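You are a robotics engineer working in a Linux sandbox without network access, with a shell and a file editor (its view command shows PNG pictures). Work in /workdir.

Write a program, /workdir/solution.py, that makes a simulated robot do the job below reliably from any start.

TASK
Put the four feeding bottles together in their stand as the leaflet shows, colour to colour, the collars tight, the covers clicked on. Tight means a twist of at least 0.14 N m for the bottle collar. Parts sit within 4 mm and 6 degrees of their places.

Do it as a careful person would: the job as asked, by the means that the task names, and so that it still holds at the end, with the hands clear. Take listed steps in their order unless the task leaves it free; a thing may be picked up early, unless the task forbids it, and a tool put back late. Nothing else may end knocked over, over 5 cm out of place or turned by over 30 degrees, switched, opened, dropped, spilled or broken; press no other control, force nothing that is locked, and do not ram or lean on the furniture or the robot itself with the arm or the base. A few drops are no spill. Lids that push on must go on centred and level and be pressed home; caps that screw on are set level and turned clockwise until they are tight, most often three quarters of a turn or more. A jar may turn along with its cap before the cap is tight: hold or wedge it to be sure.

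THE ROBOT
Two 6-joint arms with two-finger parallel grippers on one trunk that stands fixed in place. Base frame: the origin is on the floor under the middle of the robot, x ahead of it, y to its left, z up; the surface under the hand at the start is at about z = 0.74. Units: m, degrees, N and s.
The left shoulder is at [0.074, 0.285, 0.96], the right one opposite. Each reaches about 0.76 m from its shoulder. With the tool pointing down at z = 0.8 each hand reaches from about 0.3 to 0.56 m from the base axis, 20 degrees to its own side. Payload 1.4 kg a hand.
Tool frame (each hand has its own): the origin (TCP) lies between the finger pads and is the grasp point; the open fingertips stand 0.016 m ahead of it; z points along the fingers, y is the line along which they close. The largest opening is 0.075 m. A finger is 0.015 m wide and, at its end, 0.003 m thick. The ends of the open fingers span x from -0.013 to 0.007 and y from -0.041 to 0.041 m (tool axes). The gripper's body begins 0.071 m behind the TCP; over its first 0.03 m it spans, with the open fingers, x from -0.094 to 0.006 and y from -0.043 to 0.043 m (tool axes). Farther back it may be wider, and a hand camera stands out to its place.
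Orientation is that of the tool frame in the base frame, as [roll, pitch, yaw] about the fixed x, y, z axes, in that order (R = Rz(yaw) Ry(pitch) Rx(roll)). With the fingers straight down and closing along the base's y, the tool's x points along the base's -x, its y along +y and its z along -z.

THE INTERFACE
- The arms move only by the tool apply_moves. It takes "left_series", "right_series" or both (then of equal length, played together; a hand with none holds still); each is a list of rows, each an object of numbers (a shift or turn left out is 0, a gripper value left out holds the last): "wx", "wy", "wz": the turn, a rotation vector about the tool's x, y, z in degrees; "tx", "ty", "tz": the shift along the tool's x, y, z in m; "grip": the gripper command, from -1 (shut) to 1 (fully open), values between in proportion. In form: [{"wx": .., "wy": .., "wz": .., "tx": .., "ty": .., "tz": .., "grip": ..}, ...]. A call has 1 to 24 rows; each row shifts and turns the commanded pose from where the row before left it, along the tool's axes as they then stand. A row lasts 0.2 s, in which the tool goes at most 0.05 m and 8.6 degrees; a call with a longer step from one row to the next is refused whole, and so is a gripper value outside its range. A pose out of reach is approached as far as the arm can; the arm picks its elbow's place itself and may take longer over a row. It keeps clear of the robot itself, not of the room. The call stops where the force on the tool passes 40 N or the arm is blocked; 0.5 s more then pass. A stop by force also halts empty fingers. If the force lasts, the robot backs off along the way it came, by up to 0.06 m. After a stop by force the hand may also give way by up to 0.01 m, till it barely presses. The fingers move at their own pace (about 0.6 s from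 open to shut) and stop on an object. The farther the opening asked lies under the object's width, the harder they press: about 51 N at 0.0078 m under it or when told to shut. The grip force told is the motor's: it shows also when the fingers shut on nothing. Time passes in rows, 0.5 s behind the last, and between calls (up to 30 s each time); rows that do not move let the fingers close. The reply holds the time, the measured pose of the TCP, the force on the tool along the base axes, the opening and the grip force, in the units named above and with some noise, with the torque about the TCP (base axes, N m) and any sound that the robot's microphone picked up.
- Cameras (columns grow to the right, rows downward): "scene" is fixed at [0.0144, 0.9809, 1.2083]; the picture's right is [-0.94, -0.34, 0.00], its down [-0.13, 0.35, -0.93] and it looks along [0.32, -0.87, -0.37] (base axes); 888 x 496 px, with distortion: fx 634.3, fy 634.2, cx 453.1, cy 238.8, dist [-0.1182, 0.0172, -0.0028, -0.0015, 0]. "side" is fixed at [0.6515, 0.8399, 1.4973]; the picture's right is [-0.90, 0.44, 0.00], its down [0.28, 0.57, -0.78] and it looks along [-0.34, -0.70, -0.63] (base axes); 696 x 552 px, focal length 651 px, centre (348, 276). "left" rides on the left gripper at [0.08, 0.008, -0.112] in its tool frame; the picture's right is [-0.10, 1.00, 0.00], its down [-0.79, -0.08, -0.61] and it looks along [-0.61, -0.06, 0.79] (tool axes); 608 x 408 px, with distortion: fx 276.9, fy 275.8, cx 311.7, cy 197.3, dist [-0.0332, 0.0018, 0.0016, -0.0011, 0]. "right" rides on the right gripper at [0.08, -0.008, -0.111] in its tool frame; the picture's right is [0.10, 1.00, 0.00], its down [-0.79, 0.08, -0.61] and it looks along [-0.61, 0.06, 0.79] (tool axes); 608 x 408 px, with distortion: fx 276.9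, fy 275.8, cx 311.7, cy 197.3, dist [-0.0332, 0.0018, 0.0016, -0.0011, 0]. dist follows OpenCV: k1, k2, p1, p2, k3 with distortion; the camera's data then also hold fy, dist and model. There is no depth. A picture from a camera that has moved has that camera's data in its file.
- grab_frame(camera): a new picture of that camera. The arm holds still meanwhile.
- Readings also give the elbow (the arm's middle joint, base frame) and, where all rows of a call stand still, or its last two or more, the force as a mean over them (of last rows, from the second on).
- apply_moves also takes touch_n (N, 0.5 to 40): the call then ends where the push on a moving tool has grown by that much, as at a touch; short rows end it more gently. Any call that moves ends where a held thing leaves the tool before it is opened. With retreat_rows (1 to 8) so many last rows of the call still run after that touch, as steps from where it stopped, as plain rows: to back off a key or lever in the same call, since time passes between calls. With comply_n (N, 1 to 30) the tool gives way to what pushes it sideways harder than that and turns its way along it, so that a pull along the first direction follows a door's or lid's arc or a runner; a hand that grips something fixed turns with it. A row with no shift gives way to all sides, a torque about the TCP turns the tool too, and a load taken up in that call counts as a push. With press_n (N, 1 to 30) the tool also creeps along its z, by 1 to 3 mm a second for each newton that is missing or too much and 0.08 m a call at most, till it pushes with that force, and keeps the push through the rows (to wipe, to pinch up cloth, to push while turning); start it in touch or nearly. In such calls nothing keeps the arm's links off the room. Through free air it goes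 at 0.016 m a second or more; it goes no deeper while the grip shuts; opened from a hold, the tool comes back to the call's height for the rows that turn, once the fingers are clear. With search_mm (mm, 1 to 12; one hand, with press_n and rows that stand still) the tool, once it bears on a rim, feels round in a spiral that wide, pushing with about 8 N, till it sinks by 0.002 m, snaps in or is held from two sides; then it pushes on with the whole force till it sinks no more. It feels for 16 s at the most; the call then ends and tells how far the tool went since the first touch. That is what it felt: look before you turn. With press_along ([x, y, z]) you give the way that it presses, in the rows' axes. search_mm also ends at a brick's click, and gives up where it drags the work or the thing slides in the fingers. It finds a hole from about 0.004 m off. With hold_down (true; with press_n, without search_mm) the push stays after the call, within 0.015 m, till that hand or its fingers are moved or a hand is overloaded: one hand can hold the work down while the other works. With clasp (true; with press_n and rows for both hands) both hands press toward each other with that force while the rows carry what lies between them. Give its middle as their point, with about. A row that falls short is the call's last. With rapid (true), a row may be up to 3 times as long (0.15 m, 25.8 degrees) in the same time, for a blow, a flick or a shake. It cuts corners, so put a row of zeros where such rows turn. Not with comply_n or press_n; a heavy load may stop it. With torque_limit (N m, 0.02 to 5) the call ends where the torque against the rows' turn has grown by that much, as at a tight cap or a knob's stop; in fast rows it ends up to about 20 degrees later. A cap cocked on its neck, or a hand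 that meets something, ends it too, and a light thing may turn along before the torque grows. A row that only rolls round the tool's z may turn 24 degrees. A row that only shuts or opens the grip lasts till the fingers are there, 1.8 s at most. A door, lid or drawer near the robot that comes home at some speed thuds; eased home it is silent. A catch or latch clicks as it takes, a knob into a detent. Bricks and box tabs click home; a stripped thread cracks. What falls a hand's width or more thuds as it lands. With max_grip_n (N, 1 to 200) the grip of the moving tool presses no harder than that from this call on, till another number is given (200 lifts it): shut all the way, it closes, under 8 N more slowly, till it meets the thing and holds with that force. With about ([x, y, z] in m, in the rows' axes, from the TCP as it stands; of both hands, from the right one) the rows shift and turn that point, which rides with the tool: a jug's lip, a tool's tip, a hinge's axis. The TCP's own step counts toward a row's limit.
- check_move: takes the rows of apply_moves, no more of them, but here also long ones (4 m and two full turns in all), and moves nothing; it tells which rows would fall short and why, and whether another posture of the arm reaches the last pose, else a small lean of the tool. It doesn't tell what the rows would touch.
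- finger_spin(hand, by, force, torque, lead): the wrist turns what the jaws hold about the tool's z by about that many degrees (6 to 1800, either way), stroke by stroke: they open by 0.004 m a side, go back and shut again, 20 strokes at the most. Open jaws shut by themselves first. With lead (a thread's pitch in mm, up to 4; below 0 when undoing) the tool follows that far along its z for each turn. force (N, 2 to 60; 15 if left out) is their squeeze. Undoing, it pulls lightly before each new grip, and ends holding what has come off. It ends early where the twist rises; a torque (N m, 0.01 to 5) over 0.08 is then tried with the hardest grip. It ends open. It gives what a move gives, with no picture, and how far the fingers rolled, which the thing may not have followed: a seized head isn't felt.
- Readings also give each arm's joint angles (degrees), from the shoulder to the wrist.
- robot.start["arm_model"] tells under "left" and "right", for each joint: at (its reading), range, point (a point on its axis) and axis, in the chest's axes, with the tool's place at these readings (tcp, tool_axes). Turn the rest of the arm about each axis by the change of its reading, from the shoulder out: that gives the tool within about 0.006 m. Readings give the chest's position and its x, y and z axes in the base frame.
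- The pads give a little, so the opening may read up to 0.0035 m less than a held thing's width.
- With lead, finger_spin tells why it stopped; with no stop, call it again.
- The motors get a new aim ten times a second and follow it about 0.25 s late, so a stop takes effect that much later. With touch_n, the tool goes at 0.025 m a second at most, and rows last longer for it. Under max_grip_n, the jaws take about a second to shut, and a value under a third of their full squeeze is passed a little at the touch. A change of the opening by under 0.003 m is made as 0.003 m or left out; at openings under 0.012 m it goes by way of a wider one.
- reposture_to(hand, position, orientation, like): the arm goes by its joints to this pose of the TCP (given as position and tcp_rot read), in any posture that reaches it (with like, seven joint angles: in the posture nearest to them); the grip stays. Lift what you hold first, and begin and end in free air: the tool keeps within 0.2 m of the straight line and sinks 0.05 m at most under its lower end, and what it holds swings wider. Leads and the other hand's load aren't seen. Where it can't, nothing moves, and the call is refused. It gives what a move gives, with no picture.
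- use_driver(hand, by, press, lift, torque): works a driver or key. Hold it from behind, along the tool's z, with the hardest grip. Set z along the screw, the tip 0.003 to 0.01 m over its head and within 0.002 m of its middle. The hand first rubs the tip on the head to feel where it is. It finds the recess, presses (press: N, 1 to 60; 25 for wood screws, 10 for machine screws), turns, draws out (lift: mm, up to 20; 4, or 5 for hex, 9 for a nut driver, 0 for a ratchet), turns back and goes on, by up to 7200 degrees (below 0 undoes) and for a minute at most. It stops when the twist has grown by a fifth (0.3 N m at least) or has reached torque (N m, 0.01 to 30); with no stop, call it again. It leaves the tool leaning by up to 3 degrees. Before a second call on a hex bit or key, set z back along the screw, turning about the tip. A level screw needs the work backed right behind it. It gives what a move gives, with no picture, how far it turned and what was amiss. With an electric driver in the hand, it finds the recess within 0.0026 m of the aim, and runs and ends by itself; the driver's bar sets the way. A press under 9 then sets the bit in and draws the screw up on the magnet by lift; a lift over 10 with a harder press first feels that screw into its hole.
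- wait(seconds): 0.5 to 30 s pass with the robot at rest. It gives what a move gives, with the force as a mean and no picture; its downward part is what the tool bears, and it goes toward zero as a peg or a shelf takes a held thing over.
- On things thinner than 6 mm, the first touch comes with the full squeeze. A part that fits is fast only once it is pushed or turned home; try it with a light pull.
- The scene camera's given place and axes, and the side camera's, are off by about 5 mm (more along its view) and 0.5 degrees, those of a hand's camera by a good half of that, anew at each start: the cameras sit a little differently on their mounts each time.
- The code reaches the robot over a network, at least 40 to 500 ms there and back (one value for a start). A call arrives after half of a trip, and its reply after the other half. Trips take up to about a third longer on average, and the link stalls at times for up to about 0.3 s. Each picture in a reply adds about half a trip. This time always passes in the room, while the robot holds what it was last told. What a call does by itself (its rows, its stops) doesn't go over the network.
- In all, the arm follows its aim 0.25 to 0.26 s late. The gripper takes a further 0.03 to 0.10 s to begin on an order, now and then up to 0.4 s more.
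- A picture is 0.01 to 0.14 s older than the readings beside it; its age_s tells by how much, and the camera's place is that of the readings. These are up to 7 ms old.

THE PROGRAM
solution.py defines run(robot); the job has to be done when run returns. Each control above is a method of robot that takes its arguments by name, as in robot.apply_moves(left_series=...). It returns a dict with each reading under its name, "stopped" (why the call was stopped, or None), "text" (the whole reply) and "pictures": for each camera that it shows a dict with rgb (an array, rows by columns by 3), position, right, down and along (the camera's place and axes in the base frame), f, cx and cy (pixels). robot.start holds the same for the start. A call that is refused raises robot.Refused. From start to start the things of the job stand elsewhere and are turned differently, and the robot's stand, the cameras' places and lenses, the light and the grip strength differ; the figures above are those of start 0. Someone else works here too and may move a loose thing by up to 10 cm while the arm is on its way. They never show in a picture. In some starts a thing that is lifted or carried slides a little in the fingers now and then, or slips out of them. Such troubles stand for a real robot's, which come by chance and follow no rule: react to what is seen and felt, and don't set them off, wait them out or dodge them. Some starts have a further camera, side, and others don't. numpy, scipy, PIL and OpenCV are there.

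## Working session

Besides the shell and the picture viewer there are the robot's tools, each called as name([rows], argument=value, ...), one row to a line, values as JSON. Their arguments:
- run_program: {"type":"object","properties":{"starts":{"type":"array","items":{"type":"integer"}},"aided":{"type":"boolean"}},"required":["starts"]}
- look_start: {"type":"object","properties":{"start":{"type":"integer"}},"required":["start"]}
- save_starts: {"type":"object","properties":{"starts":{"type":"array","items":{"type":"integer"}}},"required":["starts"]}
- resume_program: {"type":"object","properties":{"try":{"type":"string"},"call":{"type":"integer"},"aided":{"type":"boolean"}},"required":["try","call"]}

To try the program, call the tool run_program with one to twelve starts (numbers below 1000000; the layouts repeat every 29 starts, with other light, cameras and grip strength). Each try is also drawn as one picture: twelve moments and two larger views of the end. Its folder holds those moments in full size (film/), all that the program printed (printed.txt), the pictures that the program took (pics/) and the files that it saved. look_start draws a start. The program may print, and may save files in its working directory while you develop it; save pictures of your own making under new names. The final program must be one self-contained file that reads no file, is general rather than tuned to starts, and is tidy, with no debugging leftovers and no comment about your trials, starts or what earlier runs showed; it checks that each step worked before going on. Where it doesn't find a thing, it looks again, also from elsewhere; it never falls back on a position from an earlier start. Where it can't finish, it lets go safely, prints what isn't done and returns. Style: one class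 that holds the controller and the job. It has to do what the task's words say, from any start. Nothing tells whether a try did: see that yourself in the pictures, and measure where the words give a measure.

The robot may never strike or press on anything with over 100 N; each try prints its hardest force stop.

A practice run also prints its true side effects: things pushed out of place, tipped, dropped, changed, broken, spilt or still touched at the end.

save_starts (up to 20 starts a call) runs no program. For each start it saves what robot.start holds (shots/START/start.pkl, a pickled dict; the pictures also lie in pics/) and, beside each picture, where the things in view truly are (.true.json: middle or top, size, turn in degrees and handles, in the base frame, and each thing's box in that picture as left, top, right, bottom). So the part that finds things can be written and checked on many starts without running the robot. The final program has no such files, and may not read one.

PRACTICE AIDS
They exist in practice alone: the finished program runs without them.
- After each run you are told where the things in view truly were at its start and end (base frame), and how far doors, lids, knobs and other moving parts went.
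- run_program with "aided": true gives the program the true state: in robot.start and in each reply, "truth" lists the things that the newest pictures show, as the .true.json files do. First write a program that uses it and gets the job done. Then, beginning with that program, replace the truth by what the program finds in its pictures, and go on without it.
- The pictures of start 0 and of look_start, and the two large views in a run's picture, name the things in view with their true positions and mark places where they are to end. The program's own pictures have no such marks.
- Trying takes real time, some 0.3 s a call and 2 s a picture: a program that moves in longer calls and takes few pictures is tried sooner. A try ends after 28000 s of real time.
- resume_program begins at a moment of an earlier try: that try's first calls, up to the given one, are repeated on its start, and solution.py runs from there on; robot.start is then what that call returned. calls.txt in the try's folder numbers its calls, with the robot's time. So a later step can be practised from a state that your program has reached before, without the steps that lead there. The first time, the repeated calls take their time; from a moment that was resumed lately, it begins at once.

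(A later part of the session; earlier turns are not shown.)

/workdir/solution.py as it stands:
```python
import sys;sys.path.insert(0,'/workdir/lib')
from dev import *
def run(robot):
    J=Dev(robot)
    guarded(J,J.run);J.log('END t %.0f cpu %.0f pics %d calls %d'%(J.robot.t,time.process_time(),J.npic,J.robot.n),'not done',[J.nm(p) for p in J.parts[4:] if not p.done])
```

run_program(starts=[114,109,70,27], aided=true)

```text
start 114: the program ran to its end; ended at 1497 s after 929 calls; force stops 0; side effects: none; picture: runs/045_start114/film.png
truly, at the start (base frame, m): bottle stand middle [0.429, 0.05, 0.758], turned -89.0 degrees; feeding bottle middle [0.592, 0.158, 0.802], turned -168.0 degrees; vent tube middle [0.265, 0.247, 0.755], turned 81.0 degrees; latex teat middle [0.338, 0.169, 0.76], turned -38.0 degrees; feeding bottle middle [0.574, 0.43, 0.802], turned 154.0 degrees; vent tube middle [0.34, 0.449, 0.751], turned 47.0 degrees; latex teat middle [0.231, -0.122, 0.76], turned 6.0 degrees; feeding bottle middle [0.438, 0.306, 0.802], turned -137.0 degrees; vent tube middle [0.331, -0.039, 0.751], turned 18.0 degrees; latex teat middle [0.552, -0.047, 0.76], turned -71.0 degrees; feeding bottle middle [0.256, 0.44, 0.802], turned 30.0 degrees; vent tube middle [0.541, 0.072, 0.751], turned -26.0 degrees; latex teat middle [0.285, 0.024, 0.76], turned 133.0 degrees; bottle collar middle [0.398, -0.335, 0.75], turned -120.0 degrees; teat cover middle [0.502, -0.458, 0.765], turned -172.0 degrees; bottle collar middle [0.29, -0.214, 0.75], turned -22.0 degrees
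truly, at the end (base frame, m): bottle stand middle [0.43, 0.05, 0.758], turned -89.0 degrees; feeding bottle middle [0.432, 0.185, 0.81], turned 77.0 degrees; vent tube middle [0.435, 0.095, 0.831], turned -11.0 degrees; latex teat middle [0.431, 0.185, 0.894], turned 29.0 degrees; feeding bottle middle [0.434, 0.095, 0.81], turned -41.0 degrees; vent tube middle [0.431, 0.185, 0.831], turned -11.0 degrees; latex teat middle [0.436, -0.087, 0.894], turned 102.0 degrees; feeding bottle middle [0.435, 0.006, 0.81], turned 54.0 degrees; vent tube middle [0.436, -0.087, 0.831], turned -27.0 degrees; latex teat middle [0.434, 0.006, 0.894], turned -177.0 degrees; feeding bottle middle [0.436, -0.086, 0.81], turned -127.0 degrees; vent tube middle [0.434, 0.006, 0.831], turned 25.0 degrees; latex teat middle [0.434, 0.096, 0.894], turned 48.0 degrees; bottle collar middle [0.432, 0.185, 0.87], turned 66.0 degrees; teat cover middle [0.432, 0.185, 0.896], turned -122.0 degrees; bottle collar middle [0.434, 0.095, 0.87], turned 94.0 degrees
All four bottles are put together.

start 109: the program ran to its end; ended at 1714 s after 1047 calls; force stops 0; side effects: none; picture: runs/045_start109/film.png
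truly, at the start (base frame, m): bottle stand middle [0.44, 0.033, 0.758], turned -90.0 degrees; feeding bottle middle [0.412, 0.493, 0.802], turned 90.0 degrees; vent tube middle [0.32, 0.506, 0.751], turned -10.0 degrees; latex teat middle [0.29, 0.01, 0.76], turned -180.0 degrees; feeding bottle middle [0.566, 0.144, 0.802], turned 53.0 degrees; vent tube middle [0.357, 0.097, 0.751], turned 142.0 degrees; latex teat middle [0.23, -0.014, 0.76], turned 25.0 degrees; feeding bottle middle [0.479, 0.369, 0.802], turned 11.0 degrees; vent tube middle [0.194, 0.272, 0.751], turned 82.0 degrees; latex teat middle [0.26, -0.274, 0.76], turned 38.0 degrees; feeding bottle middle [0.66, 0.409, 0.802], turned -83.0 degrees; vent tube middle [0.367, -0.026, 0.755], turned -92.0 degrees; latex teat middle [0.227, -0.077, 0.76], turned 113.0 degrees; bottle collar middle [0.343, -0.256, 0.75], turned 108.0 degrees; teat cover middle [0.552, 0.049, 0.765], turned 159.0 degrees; bottle collar middle [0.428, -0.315, 0.75], turned 2.0 degrees
truly, at the end (base frame, m): bottle stand middle [0.441, 0.033, 0.758], turned -90.0 degrees; feeding bottle middle [0.446, 0.169, 0.81], turned -120.0 degrees; vent tube middle [0.447, 0.168, 0.831], turned -71.0 degrees; latex teat middle [0.447, 0.168, 0.894], turned 117.0 degrees; feeding bottle middle [0.445, 0.078, 0.81], turned -46.0 degrees; vent tube middle [0.443, -0.012, 0.831], turned 10.0 degrees; latex teat middle [0.445, 0.079, 0.894], turned -2.0 degrees; feeding bottle middle [0.444, -0.012, 0.81], turned 174.0 degrees; vent tube middle [0.445, 0.078, 0.831], turned 68.0 degrees; latex teat middle [0.444, -0.102, 0.894], turned -38.0 degrees; feeding bottle middle [0.444, -0.101, 0.81], turned 88.0 degrees; vent tube middle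 [0.444, -0.102, 0.831], turned -13.0 degrees; latex teat middle [0.443, -0.012, 0.894], turned 76.0 degrees; bottle collar middle [0.446, 0.169, 0.87], turned -122.0 degrees; teat cover middle [0.446, 0.169, 0.896], turned -132.0 degrees; bottle collar middle [0.445, 0.078, 0.87], turned 135.0 degrees
The bottle for the blue ring: the left arm was stopped: it is out of reach.
The vent for the blue ring: it does not show in the fingers.
All four bottles are put together.

start 70: the program ran to its end; ended at 1532 s after 1099 calls; force stops 0; side effects: none; picture: runs/045_start70/film.png
truly, at the start (base frame, m): bottle stand middle [0.548, 0.015, 0.758], turned 88.0 degrees; feeding bottle middle [0.491, 0.292, 0.802], turned -86.0 degrees; vent tube middle [0.284, 0.319, 0.751], turned -123.0 degrees; latex teat middle [0.343, -0.35, 0.76], turned 84.0 degrees; feeding bottle middle [0.412, 0.306, 0.802], turned 174.0 degrees; vent tube middle [0.422, 0.202, 0.751], turned 3.0 degrees; latex teat middle [0.434, 0.002, 0.76], turned 26.0 degrees; feeding bottle middle [0.461, 0.391, 0.802], turned 45.0 degrees; vent tube middle [0.395, 0.054, 0.751], turned 112.0 degrees; latex teat middle [0.288, -0.345, 0.76], turned 6.0 degrees; feeding bottle middle [0.314, 0.483, 0.802], turned -127.0 degrees; vent tube middle [0.219, -0.172, 0.751], turned 176.0 degrees; latex teat middle [0.249, -0.22, 0.76], turned 95.0 degrees; bottle collar middle [0.437, -0.322, 0.75], turned -98.0 degrees; teat cover middle [0.404, -0.18, 0.765], turned 170.0 degrees; bottle collar middle [0.322, -0.508, 0.75], turned 101.0 degrees
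truly, at the end (base frame, m): bottle stand middle [0.556, 0.017, 0.758], turned 90.0 degrees; feeding bottle middle [0.551, -0.119, 0.81], turned 29.0 degrees; vent tube middle [0.552, 0.151, 0.831], turned -105.0 degrees; latex teat middle [0.551, -0.119, 0.894], turned -160.0 degrees; feeding bottle middle [0.553, -0.028, 0.81], turned 59.0 degrees; vent tube middle [0.553, 0.062, 0.831], turned -75.0 degrees; latex teat middle [0.552, 0.151, 0.894], turned -132.0 degrees; feeding bottle middle [0.553, 0.061, 0.81], turned -164.0 degrees; vent tube middle [0.554, -0.029, 0.831], turned 6.0 degrees; latex teat middle [0.553, -0.028, 0.894], turned -102.0 degrees; feeding bottle middle [0.553, 0.151, 0.81], turned -46.0 degrees; vent tube middle [0.55, -0.119, 0.831], turned -113.0 degrees; bottle collar middle [0.551, -0.119, 0.87], turned -153.0 degrees; teat cover middle [0.551, -0.119, 0.896], turned 170.0 degrees; bottle collar middle [0.553, -0.028, 0.87], turned -148.0 degrees; teat cover middle [0.553, -0.028, 0.896], turned -11.0 degrees
The collar for the pink ring: it is not where it was.
All four bottles are put together.

start 27: the program ran to its end; ended at 1570 s after 970 calls; force stops 0; side effects: none; picture: runs/045_start27/film.png
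truly, at the start (base frame, m): bottle stand middle [0.429, 0.05, 0.758], turned -89.0 degrees; feeding bottle middle [0.592, 0.158, 0.802], turned -168.0 degrees; vent tube middle [0.265, 0.247, 0.755], turned 81.0 degrees; latex teat middle [0.338, 0.169, 0.76], turned -38.0 degrees; feeding bottle middle [0.574, 0.43, 0.802], turned 154.0 degrees; vent tube middle [0.34, 0.449, 0.751], turned 47.0 degrees; latex teat middle [0.231, -0.122, 0.76], turned 6.0 degrees; feeding bottle middle [0.438, 0.306, 0.802], turned -137.0 degrees; vent tube middle [0.331, -0.039, 0.751], turned 18.0 degrees; latex teat middle [0.552, -0.047, 0.76], turned -71.0 degrees; feeding bottle middle [0.256, 0.44, 0.802], turned 30.0 degrees; vent tube middle [0.541, 0.072, 0.751], turned -26.0 degrees; latex teat middle [0.285, 0.024, 0.76], turned 133.0 degrees; bottle collar middle [0.398, -0.335, 0.75], turned -120.0 degrees; teat cover middle [0.502, -0.458, 0.765], turned -172.0 degrees; bottle collar middle [0.29, -0.214, 0.75], turned -22.0 degrees
truly, at the end (base frame, m): bottle stand middle [0.429, 0.049, 0.758], turned -89.0 degrees; feeding bottle middle [0.431, 0.184, 0.81], turned 79.0 degrees; vent tube middle [0.434, 0.095, 0.831], turned -4.0 degrees; latex teat middle [0.43, 0.184, 0.894], turned -74.0 degrees; feeding bottle middle [0.433, 0.095, 0.81], turned -33.0 degrees; vent tube middle [0.43, 0.184, 0.831], turned -11.0 degrees; latex teat middle [0.436, -0.087, 0.894], turned -45.0 degrees; feeding bottle middle [0.435, 0.004, 0.81], turned 58.0 degrees; vent tube middle [0.437, -0.086, 0.831], turned -12.0 degrees; latex teat middle [0.435, 0.004, 0.894], turned -176.0 degrees; feeding bottle middle [0.436, -0.086, 0.81], turned -100.0 degrees; vent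 tube middle [0.435, 0.004, 0.831], turned -28.0 degrees; latex teat middle [0.434, 0.095, 0.894], turned 58.0 degrees; bottle collar middle [0.431, 0.184, 0.87], turned 67.0 degrees; teat cover middle [0.431, 0.184, 0.896], turned -82.0 degrees; bottle collar middle [0.433, 0.095, 0.87], turned 101.0 degrees
The vent for the yellow ring: it does not show in the fingers.
All four bottles are put together.
```

```bash
cd /workdir; cp lib/job.py solution.py; cp lib/job.py /tmp/solution_046.py; rm -rf /tmp/src_046; cp -r src /tmp/src_046; for s in 114 109 70 27; do echo $s LOST $(grep -c LOST runs/045_start$s/log.txt); done; for s in 109 27; do echo == $s; grep -n -B14 -A12 "does not show" runs/045_start$s/log.txt | cut -c1-200 | head -60; done
```

```text
114 LOST 0
109 LOST 4
70 LOST 0
27 LOST 4
== 109
413-  #342 639.9 right_series=1 max_grip_n=200 [0.2181, -0.5179, 1.0199] [179.9, 9.5, 124.8] F[0.7, 0.3, -0.4] T[0.01, -0.03, -0.03] g47.0/0
414-  #343 645.4 right_series=24 [0.2145, 0.2162, 0.8631] [161.3, -3.4, 155.2] F[-1.3, -3.7, -0.3] T[-0.06, 0.02, 0.0] g47.0/0
415-  #344 646.5 right_series=2 [0.2177, 0.2255, 0.8397] [161.0, -3.4, 155.2] F[0.0, -1.4, 0.3] T[-0.04, 0.02, -0.02] g47.0/0
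416-  look 105 #345 right venp52 teay50 colg100
417-  #346 648.4 right_series=4 [0.2246, 0.236, 0.8045] [161.8, -2.3, 157.7] F[-4.1, -8.0, 0.5] T[0.08, 0.0, -0.05] g47.0/0
418-  #347 649.2 right_series=1 [0.2255, 0.239, 0.8044] [161.6, -2.3, 157.7] F[0.5, 0.7, -0.1] T[-0.04, 0.03, 0.02] g47.0/0
419-  look 106 #348 right venp49
420-  #349 650.6 right_series=2 [0.2256, 0.2455, 0.7881] [162.0, -2.1, 157.6] F[-1.8, -3.3, 0.8] T[-0.06, 0.02, 0.02] g47.0/0
421-  #350 651.5 right_series=1 [0.2262, 0.2457, 0.7776] [162.6, -2.1, 157.8] F[-1.5, -2.1, 2.2] T[-0.09, 0.02, -0.02] g47.2/0
422-  #351 652.4 right_series=1 [0.2263, 0.2457, 0.778] [162.4, -2.0, 158.0] F[-0.1, 1.1, 0.9] T[-0.05, 0.07, -0.02] g47.0/0
423-  #352 654.4 right_series=1 max_grip_n=20 [0.2268, 0.2429, 0.7763] [162.8, -1.8, 157.9] F[0.0, 2.5, 0.3] T[0.01, 0.0, -0.09] g32.0/16
424-  #353 656.2 right_series=3 [0.2292, 0.2415, 0.8003] [162.9, -1.1, 157.7] F[-0.7, -1.4, -1.0] T[0.04, 0.02, 0.0] g32.0/17
425-  look 107 #354 right venp23
426- HOLD vent1p [87.74  0.   38.33] [-93.95   0.   -34.26] m0.23 s0.61 g32.0 TILT 68/72 ERR bottle [-2.3  2.2  1. ]
427:TROUBLE vent1p RuntimeError('it does not show in the fingers') ['bring', 'pick', 'check_hold', 'check_hold']
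428-  #355 658.1 wait seconds=0.5 [0.2165, 0.5176, 1.0187] [-179.8, 9.9, -124.7] F[1.1, 0.3, -0.1] T[0.02, -0.02, -0.02] g47.2/0 [0.2292, 0.2415, 0.8003] [162.9, -1.1, 157.7] F[-0.5, -0.6, -1.5] T[0.0
429-  #356 659.3 wait seconds=0.5 [0.2165, 0.5176, 1.0187] [-179.8, 9.9, -124.7] F[0.7, 0.3, 0.1] T[0.03, 0.01, 0.01] g47.2/0 [0.2292, 0.2415, 0.8003] [162.9, -1.1, 157.7] F[-1.1, -1.8, -0.8] T[0.06, 
430-  #357 661.1 right_series=6 [0.2321, 0.2391, 0.903] [162.7, -1.1, 157.8] F[-1.0, -4.6, -1.2] T[0.01, -0.03, -0.01] g31.9/17
431-  look 108 #358 right rinp81 botp87 venp87 teay85 teay100 colg100
432- HOLD vent1p [86.48  1.95 44.72] [-90.83  -2.46 -41.75] m0.87 s0.62 g31.9 TILT 64/68 ERR bottle [-1.  -0.1  0. ] SLID [ 1.55 -0.26 -0.35] 5
433-  #359 665.9 right_series=15 [0.3035, -0.1895, 0.7941] [167.6, -16.8, -169.4] F[0.6, 0.0, 0.8] T[-0.05, 0.02, 0.02] g31.9/16
434-  look 109 #360 right rinp100 rinb94 botb90 venp96 teay79 teay100 teay86 teay100 colp97 colg94 covb77
435- HOLD vent1p [85.62  1.92 46.47] [-90.25  -2.54 -42.99] m0.97 s0.62 g31.9 TILT 77/81 ERR bottle [0.1 0.2 1.3]
436-  #361 667.4 right_series=1 [0.3047, -0.1884, 0.7945] [167.4, -17.7, -168.6] F[-0.2, -0.3, 0.0] T[-0.05, 0.01, 0.01] g31.9/16
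437-  #362 668.4 right_series=2 [0.3043, -0.1872, 0.7783] [167.4, -17.7, -168.5] F[0.0, -0.3, 1.5] T[-0.03, 0.03, -0.01] g31.9/16
438-  look 110 #363 right rinp88 rinb100 botb92 venp96 teay69 teay92 teay75 teay100 colp100 colg100 covb73
439- HOLD vent1p [85.45  1.9  46.84] [-90.23  -2.53 -43.04] m0.97 s0.63 g31.9 TILT 78/82 ERR bottle [0.8 0.1 0.7]
== 27
327-  #261 452.9 left_series=16 [0.5127, 0.0348, 0.8328] [-169.8, 5.0, -110.3] F[-3.3, 2.1, 0.7] T[-0.01, -0.03, -0.03] g47.0/0
328-  look 70 #262 left rinb96 riny100 botb91 boty90 venp100 teay93 teay100
329-  #263 455.1 left_series=4 [0.5177, 0.0356, 0.7943] [-170.2, 4.6, -111.1] F[-8.2, 3.8, 1.3] T[0.05, 0.02, 0.04] g47.0/0
330-  look 71 #264 left rinb81 riny70 botb55 boty97 venp94 teay84
331-  #265 456.8 left_series=2 [0.5236, 0.0378, 0.7699] [-169.9, 4.6, -110.7] F[-3.8, 0.4, 0.8] T[0.04, 0.03, 0.03] g47.0/0
332-  #266 457.9 left_series=1 [0.5258, 0.0342, 0.7694] [-169.2, 4.6, -111.1] F[-7.7, 3.8, 1.0] T[-0.03, -0.05, -0.01] g47.0/0
333-  #267 458.8 left_series=1 [0.5248, 0.0377, 0.7674] [-170.0, 4.9, -110.6] F[4.5, -3.0, 0.3] T[0.0, 0.04, 0.01] g47.0/0
334-  #268 459.7 left_series=1 [0.5223, 0.0363, 0.7657] [-169.8, 4.6, -111.2] F[4.5, -2.9, -3.2] T[-0.01, -0.05, -0.01] g47.0/0
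335-  #269 460.9 left_series=1 [0.5245, 0.0359, 0.7696] [-169.8, 4.5, -110.7] F[-3.3, 1.3, 0.4] T[-0.01, -0.03, 0.0] g47.0/0
336-  #270 461.8 left_series=1 [0.5246, 0.0357, 0.768] [-169.6, 4.9, -111.0] F[-0.2, 0.5, 0.9] T[-0.01, 0.01, 0.02] g47.0/0
337-  #271 463.5 left_series=1 max_grip_n=20 [0.5237, 0.0365, 0.7659] [-169.6, 4.8, -110.8] F[2.1, -0.3, 0.0] T[0.07, 0.01, -0.02] g31.9/18
338-  #272 464.8 left_series=3 [0.5247, 0.037, 0.7958] [-169.7, 4.8, -110.8] F[0.9, -0.3, -0.4] T[0.0, -0.03, 0.0] g31.9/18
339-  look 72 #273 left rinp81 rinb84 riny77 botb58 boty95 venp18 teay93
340- HOLD vent0p [-84.85   0.    30.43] [ 96.52   0.   -26.15] m0.18 s0.76 g31.9 TILT 81/82 ERR bottle [0.6 0.  0.8]
341:TROUBLE vent0p RuntimeError('it does not show in the fingers') ['bring', 'pick', 'check_hold', 'check_hold']
342-  #274 467.1 wait seconds=0.5 [0.5248, 0.0371, 0.7958] [-169.7, 4.8, -110.8] F[1.2, -0.4, -0.5] T[-0.02, -0.03, 0.01] g31.9/18 [0.2199, -0.5216, 1.0185] [-179.9, 9.7, 124.9] F[0.5, -0.6, 0.5] T[-0
343-  #275 469.0 left_series=6 [0.5249, 0.0377, 0.9027] [-169.5, 4.8, -110.8] F[0.8, 0.4, 0.3] T[0.02, 0.01, -0.02] g31.9/18
344-  look 73 #276 left rinp95 rinb91 botp87 botb86 venp80 venp66 venp71 teay100 teay88
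345- HOLD vent0p [-86.84  -1.39  32.04] [ 96.46   0.69 -26.38] m0.81 s0.77 g31.9 TILT 81/82 ERR bottle [-1.1 -1.8  1.8] SLID [-2.05 -0.77  1.41] 0
346-  #277 475.4 left_series=24 [0.5532, 0.3763, 0.7926] [174.1, 8.9, 91.2] F[-7.4, -0.8, 0.3] T[0.03, -0.01, 0.04] g31.9/18
347-  look 74 #278 left venp84
348- HOLD vent0p [-87.    -1.45  32.16] [ 96.47   0.85 -26.32] m0.85 s0.77 g31.9 TILT 81/82 ERR bottle [ 2.7 -1.3  3.8]
349-  #279 476.8 left_series=1 [0.5538, 0.374, 0.795] [174.0, 8.6, 91.2] F[-1.9, 0.3, -1.7] T[0.02, -0.1, -0.04] g31.9/17
350-  #280 477.9 left_series=2 [0.5565, 0.3744, 0.7811] [173.6, 8.6, 90.8] F[5.4, 1.2, -0.9] T[-0.02, 0.05, 0.0] g31.9/18
351-  look 75 #281 left venp87
352- HOLD vent0p [-86.95  -1.47  32.11] [ 96.42   1.02 -26.51] m0.88 s0.77 g31.9 TILT 81/82 ERR bottle [2.5 0.5 2.3]
353-  #282 479.2 left_series=1 [0.5536, 0.375, 0.7758] [173.8, 8.6, 91.4] F[4.3, 0.6, -0.3] T[-0.03, 0.02, -0.06] g31.9/18
```

run_program(starts=[127,128,129,130,131,132,133,134,135,136,137,138])

```text
start 127: the program ran to its end; ended at 1773 s after 1081 calls; force stops 0; side effects: none; picture: runs/046_start127/film.png
truly, at the start (base frame, m): bottle stand middle [0.465, -0.042, 0.758], turned -90.0 degrees; feeding bottle middle [0.315, 0.265, 0.802], turned 161.0 degrees; vent tube middle [0.376, 0.057, 0.759], turned 8.0 degrees; latex teat middle [0.353, -0.22, 0.76], turned 50.0 degrees; feeding bottle middle [0.537, 0.216, 0.802], turned -128.0 degrees; vent tube middle [0.599, 0.083, 0.751], turned -88.0 degrees; latex teat middle [0.276, -0.181, 0.76], turned -73.0 degrees; feeding bottle middle [0.456, 0.314, 0.802], turned -38.0 degrees; vent tube middle [0.547, -0.034, 0.751], turned 49.0 degrees; latex teat middle [0.355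, -0.553, 0.76], turned -44.0 degrees; feeding bottle middle [0.719, 0.177, 0.802], turned 57.0 degrees; vent tube middle [0.605, 0.021, 0.751], turned -71.0 degrees; latex teat middle [0.361, -0.442, 0.76], turned -89.0 degrees; bottle collar middle [0.299, -0.468, 0.75], turned -160.0 degrees; teat cover middle [0.68, -0.556, 0.765], turned 91.0 degrees; bottle collar middle [0.443, -0.313, 0.75], turned -44.0 degrees
truly, at the end (base frame, m): bottle stand middle [0.466, -0.043, 0.758], turned -89.0 degrees; feeding bottle middle [0.468, 0.094, 0.81], turned 85.0 degrees; vent tube middle [0.468, 0.094, 0.831], turned 13.0 degrees; latex teat middle [0.471, 0.002, 0.894], turned -96.0 degrees; feeding bottle middle [0.471, 0.002, 0.81], turned 19.0 degrees; vent tube middle [0.472, 0.002, 0.831], turned -9.0 degrees; latex teat middle [0.468, 0.094, 0.894], turned -91.0 degrees; feeding bottle middle [0.47, -0.087, 0.81], turned -158.0 degrees; vent tube middle [0.472, -0.178, 0.831], turned -58.0 degrees; latex teat middle [0.472, -0.178, 0.894], turned -114.0 degrees; feeding bottle middle [0.472, -0.178, 0.81], turned -93.0 degrees; vent tube middle [0.471, -0.087, 0.831], turned -35.0 degrees; latex teat middle [0.471, -0.087, 0.894], turned -101.0 degrees; bottle collar middle [0.468, 0.094, 0.87], turned -26.0 degrees; teat cover middle [0.468, 0.094, 0.896], turned 161.0 degrees; bottle collar middle [0.471, 0.002, 0.87], turned 13.0 degrees
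The teat for the green ring: it is not where it was.
All four bottles are put together.

start 128: the program ran to its end; ended at 1569 s after 1123 calls; force stops 0; side effects: none; picture: runs/046_start128/film.png
truly, at the start (base frame, m): bottle stand middle [0.548, 0.015, 0.758], turned 88.0 degrees; feeding bottle middle [0.491, 0.292, 0.802], turned -86.0 degrees; vent tube middle [0.284, 0.319, 0.751], turned -123.0 degrees; latex teat middle [0.343, -0.35, 0.76], turned 84.0 degrees; feeding bottle middle [0.412, 0.306, 0.802], turned 174.0 degrees; vent tube middle [0.422, 0.202, 0.751], turned 3.0 degrees; latex teat middle [0.434, 0.002, 0.76], turned 26.0 degrees; feeding bottle middle [0.461, 0.391, 0.802], turned 45.0 degrees; vent tube middle [0.395, 0.054, 0.751], turned 112.0 degrees; latex teat middle [0.288, -0.345, 0.76], turned 6.0 degrees; feeding bottle middle [0.314, 0.483, 0.802], turned -127.0 degrees; vent tube middle [0.219, -0.172, 0.751], turned 176.0 degrees; latex teat middle [0.249, -0.22, 0.76], turned 95.0 degrees; bottle collar middle [0.437, -0.322, 0.75], turned -98.0 degrees; teat cover middle [0.404, -0.18, 0.765], turned 170.0 degrees; bottle collar middle [0.322, -0.508, 0.75], turned 101.0 degrees
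truly, at the end (base frame, m): bottle stand middle [0.556, 0.017, 0.758], turned 90.0 degrees; feeding bottle middle [0.552, -0.118, 0.81], turned 86.0 degrees; vent tube middle [0.554, 0.153, 0.831], turned -64.0 degrees; latex teat middle [0.553, -0.119, 0.894], turned -117.0 degrees; feeding bottle middle [0.553, -0.028, 0.81], turned 56.0 degrees; vent tube middle [0.553, 0.064, 0.831], turned -151.0 degrees; latex teat middle [0.554, 0.153, 0.894], turned -93.0 degrees; feeding bottle middle [0.553, 0.063, 0.81], turned 110.0 degrees; vent tube middle [0.553, -0.029, 0.831], turned 0.0 degrees; latex teat middle [0.553, -0.029, 0.894], turned -112.0 degrees; feeding bottle middle [0.553, 0.152, 0.81], turned -3.0 degrees; vent tube middle [0.552, -0.118, 0.831], turned -63.0 degrees; latex teat middle [0.552, 0.063, 0.894], turned -61.0 degrees; bottle collar middle [0.552, -0.118, 0.87], turned -46.0 degrees; teat cover middle [0.552, -0.118, 0.896], turned 170.0 degrees; bottle collar middle [0.553, -0.028, 0.87], turned -148.0 degrees
The collar for the yellow ring: it is not where it was.
The cover for the green ring: the hand cannot put it there.
All four bottles are put together.

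start 129: the program ran to its end; ended at 1553 s after 914 calls; force stops 0; side effects: none; picture: runs/046_start129/film.png
truly, at the start (base frame, m): bottle stand middle [0.397, 0.131, 0.758], turned -92.0 degrees; feeding bottle middle [0.543, 0.519, 0.802], turned 17.0 degrees; vent tube middle [0.578, 0.328, 0.751], turned -151.0 degrees; latex teat middle [0.246, 0.08, 0.76], turned 40.0 degrees; feeding bottle middle [0.438, 0.414, 0.802], turned -11.0 degrees; vent tube middle [0.512, 0.319, 0.751], turned -144.0 degrees; latex teat middle [0.405, -0.291, 0.76], turned -80.0 degrees; feeding bottle middle [0.536, 0.21, 0.802], turned 86.0 degrees; vent tube middle [0.342, 0.19, 0.751], turned -176.0 degrees; latex teat middle [0.293, 0.012, 0.76], turned 65.0 degrees; feeding bottle middle [0.587, 0.44, 0.802], turned -77.0 degrees; vent tube middle [0.577, 0.086, 0.751], turned -101.0 degrees; latex teat middle [0.24, -0.2, 0.76], turned 7.0 degrees; bottle collar middle [0.427, -0.124, 0.75], turned 60.0 degrees; teat cover middle [0.645, -0.078, 0.765], turned 132.0 degrees; bottle collar middle [0.494, 0.053, 0.75], turned 102.0 degrees
truly, at the end (base frame, m): bottle stand middle [0.397, 0.132, 0.758], turned -92.0 degrees; feeding bottle middle [0.407, 0.267, 0.81], turned -123.0 degrees; vent tube middle [0.407, 0.268, 0.831], turned -65.0 degrees; latex teat middle [0.407, 0.268, 0.894], turned -88.0 degrees; feeding bottle middle [0.404, 0.177, 0.81], turned 175.0 degrees; vent tube middle [0.405, 0.178, 0.831], turned -55.0 degrees; latex teat middle [0.396, -0.002, 0.894], turned -129.0 degrees; feeding bottle middle [0.4, 0.087, 0.81], turned -73.0 degrees; vent tube middle [0.401, 0.088, 0.831], turned -174.0 degrees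; latex teat middle [0.405, 0.178, 0.894], turned 93.0 degrees; feeding bottle middle [0.397, -0.003, 0.81], turned 135.0 degrees; vent tube middle [0.396, -0.002, 0.831], turned 27.0 degrees; latex teat middle [0.4, 0.088, 0.894], turned -81.0 degrees; bottle collar middle [0.407, 0.267, 0.87], turned 169.0 degrees; teat cover middle [0.407, 0.267, 0.896], turned 166.0 degrees; bottle collar middle [0.404, 0.177, 0.87], turned -124.0 degrees
All four bottles are put together.

start 130: the program ran to its end; ended at 1765 s after 1032 calls; force stops 0; side effects: none; picture: runs/046_start130/film.png
truly, at the start (base frame, m): bottle stand middle [0.417, 0.117, 0.758], turned -79.0 degrees; feeding bottle middle [0.472, 0.639, 0.802], turned -106.0 degrees; vent tube middle [0.213, 0.439, 0.75], turned 113.0 degrees; latex teat middle [0.258, -0.093, 0.76], turned -103.0 degrees; feeding bottle middle [0.527, 0.541, 0.802], turned -160.0 degrees; vent tube middle [0.251, 0.511, 0.751], turned -174.0 degrees; latex teat middle [0.279, -0.168, 0.76], turned 49.0 degrees; feeding bottle middle [0.567, 0.341, 0.802], turned -140.0 degrees; vent tube middle [0.391, 0.403, 0.751], turned -59.0 degrees; latex teat middle [0.296, 0.099, 0.76], turned -83.0 degrees; feeding bottle middle [0.392, 0.492, 0.802], turned 55.0 degrees; vent tube middle [0.572, 0.247, 0.751], turned 10.0 degrees; latex teat middle [0.306, -0.251, 0.76], turned 180.0 degrees; bottle collar middle [0.381, -0.198, 0.75], turned -99.0 degrees; teat cover middle [0.566, -0.118, 0.765], turned -120.0 degrees; bottle collar middle [0.225, 0.008, 0.75], turned -12.0 degrees
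truly, at the end (base frame, m): bottle stand middle [0.417, 0.117, 0.758], turned -79.0 degrees; feeding bottle middle [0.397, 0.25, 0.81], turned 35.0 degrees; vent tube middle [0.412, 0.163, 0.831], turned -90.0 degrees; latex teat middle [0.412, 0.163, 0.894], turned -170.0 degrees; feeding bottle middle [0.412, 0.163, 0.81], turned -22.0 degrees; vent tube middle [0.397, 0.251, 0.831], turned 68.0 degrees; latex teat middle [0.43, 0.075, 0.894], turned -46.0 degrees; feeding bottle middle [0.431, 0.075, 0.81], turned 65.0 degrees; vent tube middle [0.43, 0.075, 0.831], turned -36.0 degrees; latex teat middle [0.397, 0.25, 0.894], turned -146.0 degrees; feeding bottle middle [0.446, -0.015, 0.81], turned -176.0 degrees; vent tube middle [0.445, -0.015, 0.831], turned -172.0 degrees; latex teat middle [0.445, -0.015, 0.894], turned 61.0 degrees; bottle collar middle [0.397, 0.25, 0.87], turned 47.0 degrees; teat cover middle [0.397, 0.25, 0.896], turned -69.0 degrees; bottle collar middle [0.412, 0.163, 0.87], turned -6.0 degrees
The bottle for the pink ring: the left arm was stopped: stopped in row 18 (left hand): the held thing left the tool; the commanded pose is now the measured one.
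The bottle for the pink ring: the bottle does not sit in its place.
The vent for the yellow ring: the left arm has not arrived.
All four bottles are put together.

start 131: the program ran to its end; ended at 1612 s after 1066 calls; force stops 0; side effects: none; picture: runs/046_start131/film.png
truly, at the start (base frame, m): bottle stand middle [0.418, 0.112, 0.758], turned -94.0 degrees; feeding bottle middle [0.577, 0.454, 0.802], turned -44.0 degrees; vent tube middle [0.22, 0.113, 0.751], turned -165.0 degrees; latex teat middle [0.214, 0.019, 0.76], turned 72.0 degrees; feeding bottle middle [0.511, 0.359, 0.802], turned -16.0 degrees; vent tube middle [0.316, 0.063, 0.751], turned 103.0 degrees; latex teat middle [0.605, 0.074, 0.76], turned -147.0 degrees; feeding bottle middle [0.283, 0.423, 0.802], turned -171.0 degrees; vent tube middle [0.214, 0.328, 0.754], turned 107.0 degrees; latex teat middle [0.257, -0.175, 0.76], turned 43.0 degrees; feeding bottle middle [0.412, 0.38, 0.802], turned 144.0 degrees; vent tube middle [0.533, 0.161, 0.751], turned 68.0 degrees; latex teat middle [0.524, -0.271, 0.76], turned -98.0 degrees; bottle collar middle [0.31, -0.006, 0.75], turned 134.0 degrees; teat cover middle [0.605, -0.002, 0.765], turned -45.0 degrees; bottle collar middle [0.291, -0.255, 0.75], turned 159.0 degrees
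truly, at the end (base frame, m): bottle stand middle [0.418, 0.112, 0.758], turned -94.0 degrees; feeding bottle middle [0.431, 0.245, 0.81], turned 173.0 degrees; vent tube middle [0.419, 0.067, 0.831], turned -92.0 degrees; latex teat middle [0.426, 0.158, 0.894], turned 70.0 degrees; feeding bottle middle [0.425, 0.157, 0.81], turned -165.0 degrees; vent tube middle [0.413, -0.025, 0.831], turned 82.0 degrees; latex teat middle [0.431, 0.246, 0.894], turned 125.0 degrees; feeding bottle middle [0.418, 0.067, 0.81], turned -36.0 degrees; vent tube middle [0.432, 0.246, 0.831], turned -69.0 degrees; latex teat middle [0.419, 0.067, 0.894], turned -56.0 degrees; feeding bottle middle [0.413, -0.024, 0.81], turned -14.0 degrees; vent tube middle [0.425, 0.158, 0.831], turned -71.0 degrees; latex teat middle [0.412, -0.025, 0.894], turned 172.0 degrees; bottle collar middle [0.431, 0.245, 0.87], turned -103.0 degrees; teat cover middle [0.431, 0.245, 0.896], turned 4.0 degrees; bottle collar middle [0.425, 0.157, 0.87], turned -54.0 degrees
The teat for the green ring: the teat does not sit in its place.
All four bottles are put together.

start 132: the program ran to its end; ended at 1557 s after 1028 calls; force stops 0; side effects: none; picture: runs/046_start132/film.png
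truly, at the start (base frame, m): bottle stand middle [0.462, -0.029, 0.758], turned -92.0 degrees; feeding bottle middle [0.371, 0.332, 0.802], turned -51.0 degrees; vent tube middle [0.325, 0.051, 0.755], turned 105.0 degrees; latex teat middle [0.206, 0.102, 0.76], turned 78.0 degrees; feeding bottle middle [0.474, 0.263, 0.802], turned 6.0 degrees; vent tube middle [0.324, 0.422, 0.751], turned 82.0 degrees; latex teat middle [0.315, -0.08, 0.76], turned -170.0 degrees; feeding bottle middle [0.643, 0.352, 0.802], turned -23.0 degrees; vent tube middle [0.219, 0.234, 0.75], turned 60.0 degrees; latex teat middle [0.297, -0.336, 0.76], turned -7.0 degrees; feeding bottle middle [0.246, 0.298, 0.802], turned -171.0 degrees; vent tube middle [0.562, 0.035, 0.751], turned 163.0 degrees; latex teat middle [0.242, -0.109, 0.76], turned -2.0 degrees; bottle collar middle [0.661, -0.328, 0.75], turned 169.0 degrees; teat cover middle [0.339, -0.452, 0.765], turned -165.0 degrees; bottle collar middle [0.522, -0.28, 0.75], turned 145.0 degrees
truly, at the end (base frame, m): bottle stand middle [0.463, -0.03, 0.758], turned -92.0 degrees; feeding bottle middle [0.472, 0.106, 0.81], turned 175.0 degrees; vent tube middle [0.465, -0.077, 0.831], turned -17.0 degrees; latex teat middle [0.472, 0.106, 0.894], turned -102.0 degrees; feeding bottle middle [0.469, 0.015, 0.81], turned -109.0 degrees; vent tube middle [0.472, 0.107, 0.831], turned -1.0 degrees; latex teat middle [0.468, 0.015, 0.894], turned 119.0 degrees; feeding bottle middle [0.465, -0.076, 0.81], turned 176.0 degrees; vent tube middle [0.468, 0.015, 0.831], turned 79.0 degrees; latex teat middle [0.463, -0.166, 0.894], turned -105.0 degrees; feeding bottle middle [0.463, -0.166, 0.81], turned 48.0 degrees;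 vent tube middle [0.463, -0.166, 0.831], turned -7.0 degrees; latex teat middle [0.465, -0.077, 0.894], turned -174.0 degrees; bottle collar middle [0.472, 0.106, 0.87], turned -24.0 degrees; teat cover middle [0.472, 0.106, 0.896], turned -155.0 degrees; bottle collar middle [0.469, 0.015, 0.87], turned -80.0 degrees
The vent for the blue ring: it is not where it was.
The vent for the blue ring: it is not where it was.
The vent for the blue ring: it is not where it was.
The vent for the blue ring: the left hand does not get to its place.
All four bottles are put together.

start 133: the program ran to its end; ended at 1452 s after 1017 calls; force stops 0; side effects: none; picture: runs/046_start133/film.png
truly, at the start (base frame, m): bottle stand middle [0.476, 0.0, 0.758], turned -90.0 degrees; feeding bottle middle [0.482, 0.314, 0.802], turned -25.0 degrees; vent tube middle [0.412, 0.376, 0.751], turned 163.0 degrees; latex teat middle [0.356, -0.284, 0.76], turned 45.0 degrees; feeding bottle middle [0.564, 0.104, 0.802], turned 179.0 degrees; vent tube middle [0.615, 0.006, 0.751], turned -73.0 degrees; latex teat middle [0.533, -0.362, 0.76], turned -179.0 degrees; feeding bottle middle [0.638, 0.171, 0.802], turned -22.0 degrees; vent tube middle [0.576, 0.236, 0.751], turned -136.0 degrees; latex teat middle [0.274, -0.275, 0.76], turned -98.0 degrees; feeding bottle middle [0.368, 0.279, 0.802], turned 69.0 degrees; vent tube middle [0.382, 0.049, 0.755], turned -97.0 degrees; latex teat middle [0.358, -0.104, 0.76], turned 149.0 degrees; bottle collar middle [0.378, -0.472, 0.75], turned 98.0 degrees; teat cover middle [0.628, -0.5, 0.765], turned 18.0 degrees; bottle collar middle [0.62, -0.252, 0.75], turned 2.0 degrees
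truly, at the end (base frame, m): bottle stand middle [0.477, -0.001, 0.758], turned -90.0 degrees; feeding bottle middle [0.481, 0.135, 0.81], turned 105.0 degrees; vent tube middle [0.482, 0.134, 0.831], turned -84.0 degrees; latex teat middle [0.483, -0.045, 0.894], turned 91.0 degrees; feeding bottle middle [0.481, 0.045, 0.81], turned 29.0 degrees; vent tube middle [0.482, -0.136, 0.831], turned 105.0 degrees; latex teat middle [0.482, -0.136, 0.894], turned 82.0 degrees; feeding bottle middle [0.482, -0.045, 0.81], turned -127.0 degrees; vent tube middle [0.481, 0.045, 0.831], turned -65.0 degrees; latex teat middle [0.481, 0.045, 0.894], turned 168.0 degrees; feeding bottle middle [0.482, -0.136, 0.81], turned -71.0 degrees; vent tube middle [0.483, -0.045, 0.831], turned 60.0 degrees; latex teat middle [0.482, 0.135, 0.894], turned 17.0 degrees; bottle collar middle [0.481, 0.135, 0.87], turned 137.0 degrees; teat cover middle [0.481, 0.135, 0.896], turned 88.0 degrees; bottle collar middle [0.481, 0.045, 0.87], turned 71.0 degrees
The vent for the blue ring: the left arm has not arrived.
All four bottles are put together.

start 134: the program ran to its end; ended at 1756 s after 972 calls; force stops 0; side effects: none; picture: runs/046_start134/film.png
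truly, at the start (base frame, m): bottle stand middle [0.463, 0.075, 0.758], turned -94.0 degrees; feeding bottle middle [0.657, 0.111, 0.802], turned -39.0 degrees; vent tube middle [0.638, 0.249, 0.751], turned -138.0 degrees; latex teat middle [0.45, -0.23, 0.76], turned 113.0 degrees; feeding bottle middle [0.502, 0.311, 0.802], turned -80.0 degrees; vent tube middle [0.543, 0.14, 0.751], turned 34.0 degrees; latex teat middle [0.33, -0.22, 0.76], turned 7.0 degrees; feeding bottle middle [0.308, 0.478, 0.802], turned -180.0 degrees; vent tube middle [0.57, 0.182, 0.751], turned 160.0 degrees; latex teat middle [0.557, -0.183, 0.76], turned -49.0 degrees; feeding bottle middle [0.493, 0.539, 0.802], turned 110.0 degrees; vent tube middle [0.277, 0.079, 0.751], turned 87.0 degrees; latex teat middle [0.273, -0.109, 0.76], turned 77.0 degrees; bottle collar middle [0.362, -0.42, 0.75], turned 121.0 degrees; teat cover middle [0.658, -0.244, 0.765], turned 32.0 degrees; bottle collar middle [0.603, -0.039, 0.75], turned 103.0 degrees
truly, at the end (base frame, m): bottle stand middle [0.462, 0.075, 0.758], turned -94.0 degrees; feeding bottle middle [0.475, 0.209, 0.81], turned -159.0 degrees; vent tube middle [0.475, 0.21, 0.831], turned -86.0 degrees; latex teat middle [0.456, -0.061, 0.894], turned 93.0 degrees; feeding bottle middle [0.47, 0.12, 0.81], turned 137.0 degrees; vent tube middle [0.47, 0.121, 0.831], turned 26.0 degrees; latex teat middle [0.464, 0.031, 0.894], turned -9.0 degrees; feeding bottle middle [0.464, 0.031, 0.81], turned -9.0 degrees; vent tube middle [0.464, 0.031, 0.831], turned -7.0 degrees; latex teat middle [0.47, 0.121, 0.894], turned -81.0 degrees; feeding bottle middle [0.457, -0.06, 0.81], turned -9.0 degrees; vent tube middle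 [0.457, -0.061, 0.831], turned 2.0 degrees; latex teat middle [0.475, 0.21, 0.894], turned -11.0 degrees; bottle collar middle [0.475, 0.209, 0.87], turned -179.0 degrees; teat cover middle [0.475, 0.209, 0.896], turned 82.0 degrees; bottle collar middle [0.47, 0.12, 0.87], turned -148.0 degrees
All four bottles are put together.

start 135: the program ran to its end; ended at 1546 s after 951 calls; force stops 0; side effects: none; picture: runs/046_start135/film.png
truly, at the start (base frame, m): bottle stand middle [0.429, 0.101, 0.758], turned -86.0 degrees; feeding bottle middle [0.701, 0.324, 0.802], turned -140.0 degrees; vent tube middle [0.475, 0.571, 0.751], turned 9.0 degrees; latex teat middle [0.333, 0.229, 0.76], turned -79.0 degrees; feeding bottle middle [0.563, 0.166, 0.802], turned -47.0 degrees; vent tube middle [0.26, 0.405, 0.751], turned 151.0 degrees; latex teat middle [0.282, -0.007, 0.76], turned -49.0 degrees; feeding bottle middle [0.386, 0.59, 0.802], turned 175.0 degrees; vent tube middle [0.53, 0.262, 0.751], turned 8.0 degrees; latex teat middle [0.325, -0.283, 0.76], turned 46.0 degrees; feeding bottle middle [0.499, 0.408, 0.802], turned -118.0 degrees; vent tube middle [0.345, 0.162, 0.751], turned 37.0 degrees; latex teat middle [0.444, -0.282, 0.76], turned 38.0 degrees; bottle collar middle [0.525, -0.46, 0.75], turned 10.0 degrees; teat cover middle [0.585, 0.083, 0.765], turned -82.0 degrees; bottle collar middle [0.587, -0.081, 0.75], turned 179.0 degrees
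truly, at the end (base frame, m): bottle stand middle [0.429, 0.101, 0.758], turned -86.0 degrees; feeding bottle middle [0.425, 0.235, 0.81], turned 169.0 degrees; vent tube middle [0.426, 0.235, 0.831], turned -14.0 degrees; latex teat middle [0.426, 0.235, 0.894], turned -98.0 degrees; feeding bottle middle [0.431, 0.147, 0.81], turned -176.0 degrees; vent tube middle [0.43, 0.148, 0.831], turned 30.0 degrees; latex teat middle [0.431, 0.148, 0.894], turned -99.0 degrees; feeding bottle middle [0.437, 0.057, 0.81], turned -154.0 degrees; vent tube middle [0.438, 0.057, 0.831], turned -153.0 degrees; latex teat middle [0.438, 0.058, 0.894], turned -142.0 degrees; feeding bottle middle [0.441, -0.034, 0.81], turned 112.0 degrees; vent tube middle [0.442, -0.033, 0.831], turned 128.0 degrees; latex teat middle [0.441, -0.033, 0.894], turned 31.0 degrees; bottle collar middle [0.425, 0.235, 0.87], turned 172.0 degrees; teat cover middle [0.425, 0.235, 0.896], turned -31.0 degrees; bottle collar middle [0.431, 0.147, 0.87], turned -48.0 degrees
All four bottles are put together.

start 136: the program ran to its end; ended at 1451 s after 959 calls; force stops 0; side effects: none; picture: runs/046_start136/film.png
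truly, at the start (base frame, m): bottle stand middle [0.436, 0.106, 0.758], turned -90.0 degrees; feeding bottle middle [0.595, 0.326, 0.802], turned -5.0 degrees; vent tube middle [0.344, 0.527, 0.751], turned 162.0 degrees; latex teat middle [0.435, -0.133, 0.76], turned 69.0 degrees; feeding bottle middle [0.507, 0.42, 0.802], turned 54.0 degrees; vent tube middle [0.511, 0.21, 0.755], turned 93.0 degrees; latex teat middle [0.223, -0.028, 0.76], turned -9.0 degrees; feeding bottle middle [0.541, 0.024, 0.802], turned -133.0 degrees; vent tube middle [0.259, 0.432, 0.751], turned 120.0 degrees; latex teat middle [0.372, -0.151, 0.76], turned 42.0 degrees; feeding bottle middle [0.593, 0.521, 0.802], turned -38.0 degrees; vent tube middle [0.52, 0.264, 0.751], turned -176.0 degrees; latex teat middle [0.55, -0.062, 0.76], turned 35.0 degrees; bottle collar middle [0.53, -0.445, 0.75], turned -63.0 degrees; teat cover middle [0.504, -0.349, 0.765], turned -136.0 degrees; bottle collar middle [0.616, -0.224, 0.75], turned 114.0 degrees
truly, at the end (base frame, m): bottle stand middle [0.436, 0.106, 0.758], turned -90.0 degrees; feeding bottle middle [0.439, 0.242, 0.81], turned 169.0 degrees; vent tube middle [0.439, 0.242, 0.831], turned -126.0 degrees; latex teat middle [0.442, 0.061, 0.894], turned -34.0 degrees; feeding bottle middle [0.441, 0.152, 0.81], turned -120.0 degrees; vent tube middle [0.442, -0.031, 0.831], turned 75.0 degrees; latex teat middle [0.439, 0.242, 0.894], turned 148.0 degrees; feeding bottle middle [0.441, 0.061, 0.81], turned 106.0 degrees; vent tube middle [0.441, 0.152, 0.831], turned -45.0 degrees; latex teat middle [0.442, -0.03, 0.894], turned -11.0 degrees; feeding bottle middle [0.441, -0.03, 0.81], turned 168.0 degrees; vent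 tube middle [0.441, 0.062, 0.831], turned -47.0 degrees; latex teat middle [0.441, 0.152, 0.894], turned -36.0 degrees; bottle collar middle [0.439, 0.242, 0.87], turned -16.0 degrees; teat cover middle [0.439, 0.242, 0.896], turned -63.0 degrees; bottle collar middle [0.441, 0.152, 0.87], turned -95.0 degrees
The cover for the pink ring: it is not where it was.
All four bottles are put together.

start 137: the program ran to its end; ended at 1948 s after 1131 calls; force stops 0; side effects: none; picture: runs/046_start137/film.png
truly, at the start (base frame, m): bottle stand middle [0.478, 0.128, 0.758], turned -91.0 degrees; feeding bottle middle [0.406, 0.36, 0.802], turned -62.0 degrees; vent tube middle [0.607, 0.291, 0.751], turned -42.0 degrees; latex teat middle [0.312, 0.116, 0.76], turned -142.0 degrees; feeding bottle middle [0.685, 0.477, 0.802], turned 165.0 degrees; vent tube middle [0.317, 0.509, 0.751], turned -115.0 degrees; latex teat middle [0.376, -0.011, 0.76], turned -123.0 degrees; feeding bottle middle [0.594, 0.499, 0.802], turned -9.0 degrees; vent tube middle [0.264, 0.294, 0.753], turned -71.0 degrees; latex teat middle [0.381, 0.112, 0.76], turned -35.0 degrees; feeding bottle middle [0.591, 0.403, 0.802], turned -169.0 degrees; vent tube middle [0.305, 0.206, 0.755], turned 81.0 degrees; latex teat middle [0.7, -0.239, 0.76], turned -101.0 degrees; bottle collar middle [0.301, -0.365, 0.75], turned 71.0 degrees; teat cover middle [0.331, -0.237, 0.765], turned 162.0 degrees; bottle collar middle [0.6, 0.081, 0.75], turned -128.0 degrees
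truly, at the end (base frame, m): bottle stand middle [0.481, 0.128, 0.758], turned -90.0 degrees; feeding bottle middle [0.484, 0.264, 0.81], turned -125.0 degrees; vent tube middle [0.484, 0.174, 0.831], turned 38.0 degrees; latex teat middle [0.485, 0.263, 0.894], turned 116.0 degrees; feeding bottle middle [0.484, 0.174, 0.81], turned 53.0 degrees; vent tube middle [0.485, 0.263, 0.831], turned -60.0 degrees; latex teat middle [0.484, 0.083, 0.894], turned 121.0 degrees; feeding bottle middle [0.485, 0.084, 0.81], turned 170.0 degrees; vent tube middle [0.484, 0.083, 0.831], turned -77.0 degrees; latex teat middle [0.484, 0.174, 0.894], turned -124.0 degrees; feeding bottle middle [0.486, -0.006, 0.81], turned -8.0 degrees; vent tube middle [0.486, -0.007, 0.831], turned -164.0 degrees; latex teat middle [0.486, -0.006, 0.894], turned 158.0 degrees; bottle collar middle [0.484, 0.264, 0.87], turned -64.0 degrees; teat cover middle [0.484, 0.264, 0.896], turned -147.0 degrees; bottle collar middle [0.484, 0.174, 0.87], turned 26.0 degrees
The cover for the pink ring: it is not where it was.
All four bottles are put together.

start 138: the program ran to its end; ended at 1503 s after 926 calls; force stops 0; side effects: none; picture: runs/046_start138/film.png
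truly, at the start (base frame, m): bottle stand middle [0.44, 0.033, 0.758], turned -90.0 degrees; feeding bottle middle [0.412, 0.493, 0.802], turned 90.0 degrees; vent tube middle [0.32, 0.506, 0.751], turned -10.0 degrees; latex teat middle [0.29, 0.01, 0.76], turned -180.0 degrees; feeding bottle middle [0.566, 0.144, 0.802], turned 53.0 degrees; vent tube middle [0.357, 0.097, 0.751], turned 142.0 degrees; latex teat middle [0.23, -0.014, 0.76], turned 25.0 degrees; feeding bottle middle [0.479, 0.369, 0.802], turned 11.0 degrees; vent tube middle [0.194, 0.272, 0.751], turned 82.0 degrees; latex teat middle [0.26, -0.274, 0.76], turned 38.0 degrees; feeding bottle middle [0.66, 0.409, 0.802], turned -83.0 degrees; vent tube middle [0.367, -0.026, 0.755], turned -92.0 degrees; latex teat middle [0.227, -0.077, 0.76], turned 113.0 degrees; bottle collar middle [0.343, -0.256, 0.75], turned 108.0 degrees; teat cover middle [0.552, 0.049, 0.765], turned 159.0 degrees; bottle collar middle [0.428, -0.315, 0.75], turned 2.0 degrees
truly, at the end (base frame, m): bottle stand middle [0.442, 0.032, 0.758], turned -90.0 degrees; feeding bottle middle [0.446, 0.168, 0.81], turned -152.0 degrees; vent tube middle [0.446, 0.169, 0.831], turned -115.0 degrees; latex teat middle [0.446, 0.168, 0.894], turned 86.0 degrees; feeding bottle middle [0.446, 0.078, 0.81], turned -68.0 degrees; vent tube middle [0.447, -0.012, 0.831], turned 5.0 degrees; latex teat middle [0.446, 0.079, 0.894], turned 53.0 degrees; feeding bottle middle [0.446, -0.012, 0.81], turned 150.0 degrees; vent tube middle [0.446, 0.079, 0.831], turned 52.0 degrees; latex teat middle [0.445, -0.103, 0.894], turned -32.0 degrees; feeding bottle middle [0.445, -0.102, 0.81], turned 89.0 degrees; vent tube middle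 [0.445, -0.103, 0.831], turned 60.0 degrees; latex teat middle [0.446, -0.012, 0.894], turned 49.0 degrees; bottle collar middle [0.446, 0.168, 0.87], turned -154.0 degrees; teat cover middle [0.446, 0.168, 0.896], turned -141.0 degrees; bottle collar middle [0.446, 0.078, 0.87], turned 112.0 degrees
All four bottles are put together.
```

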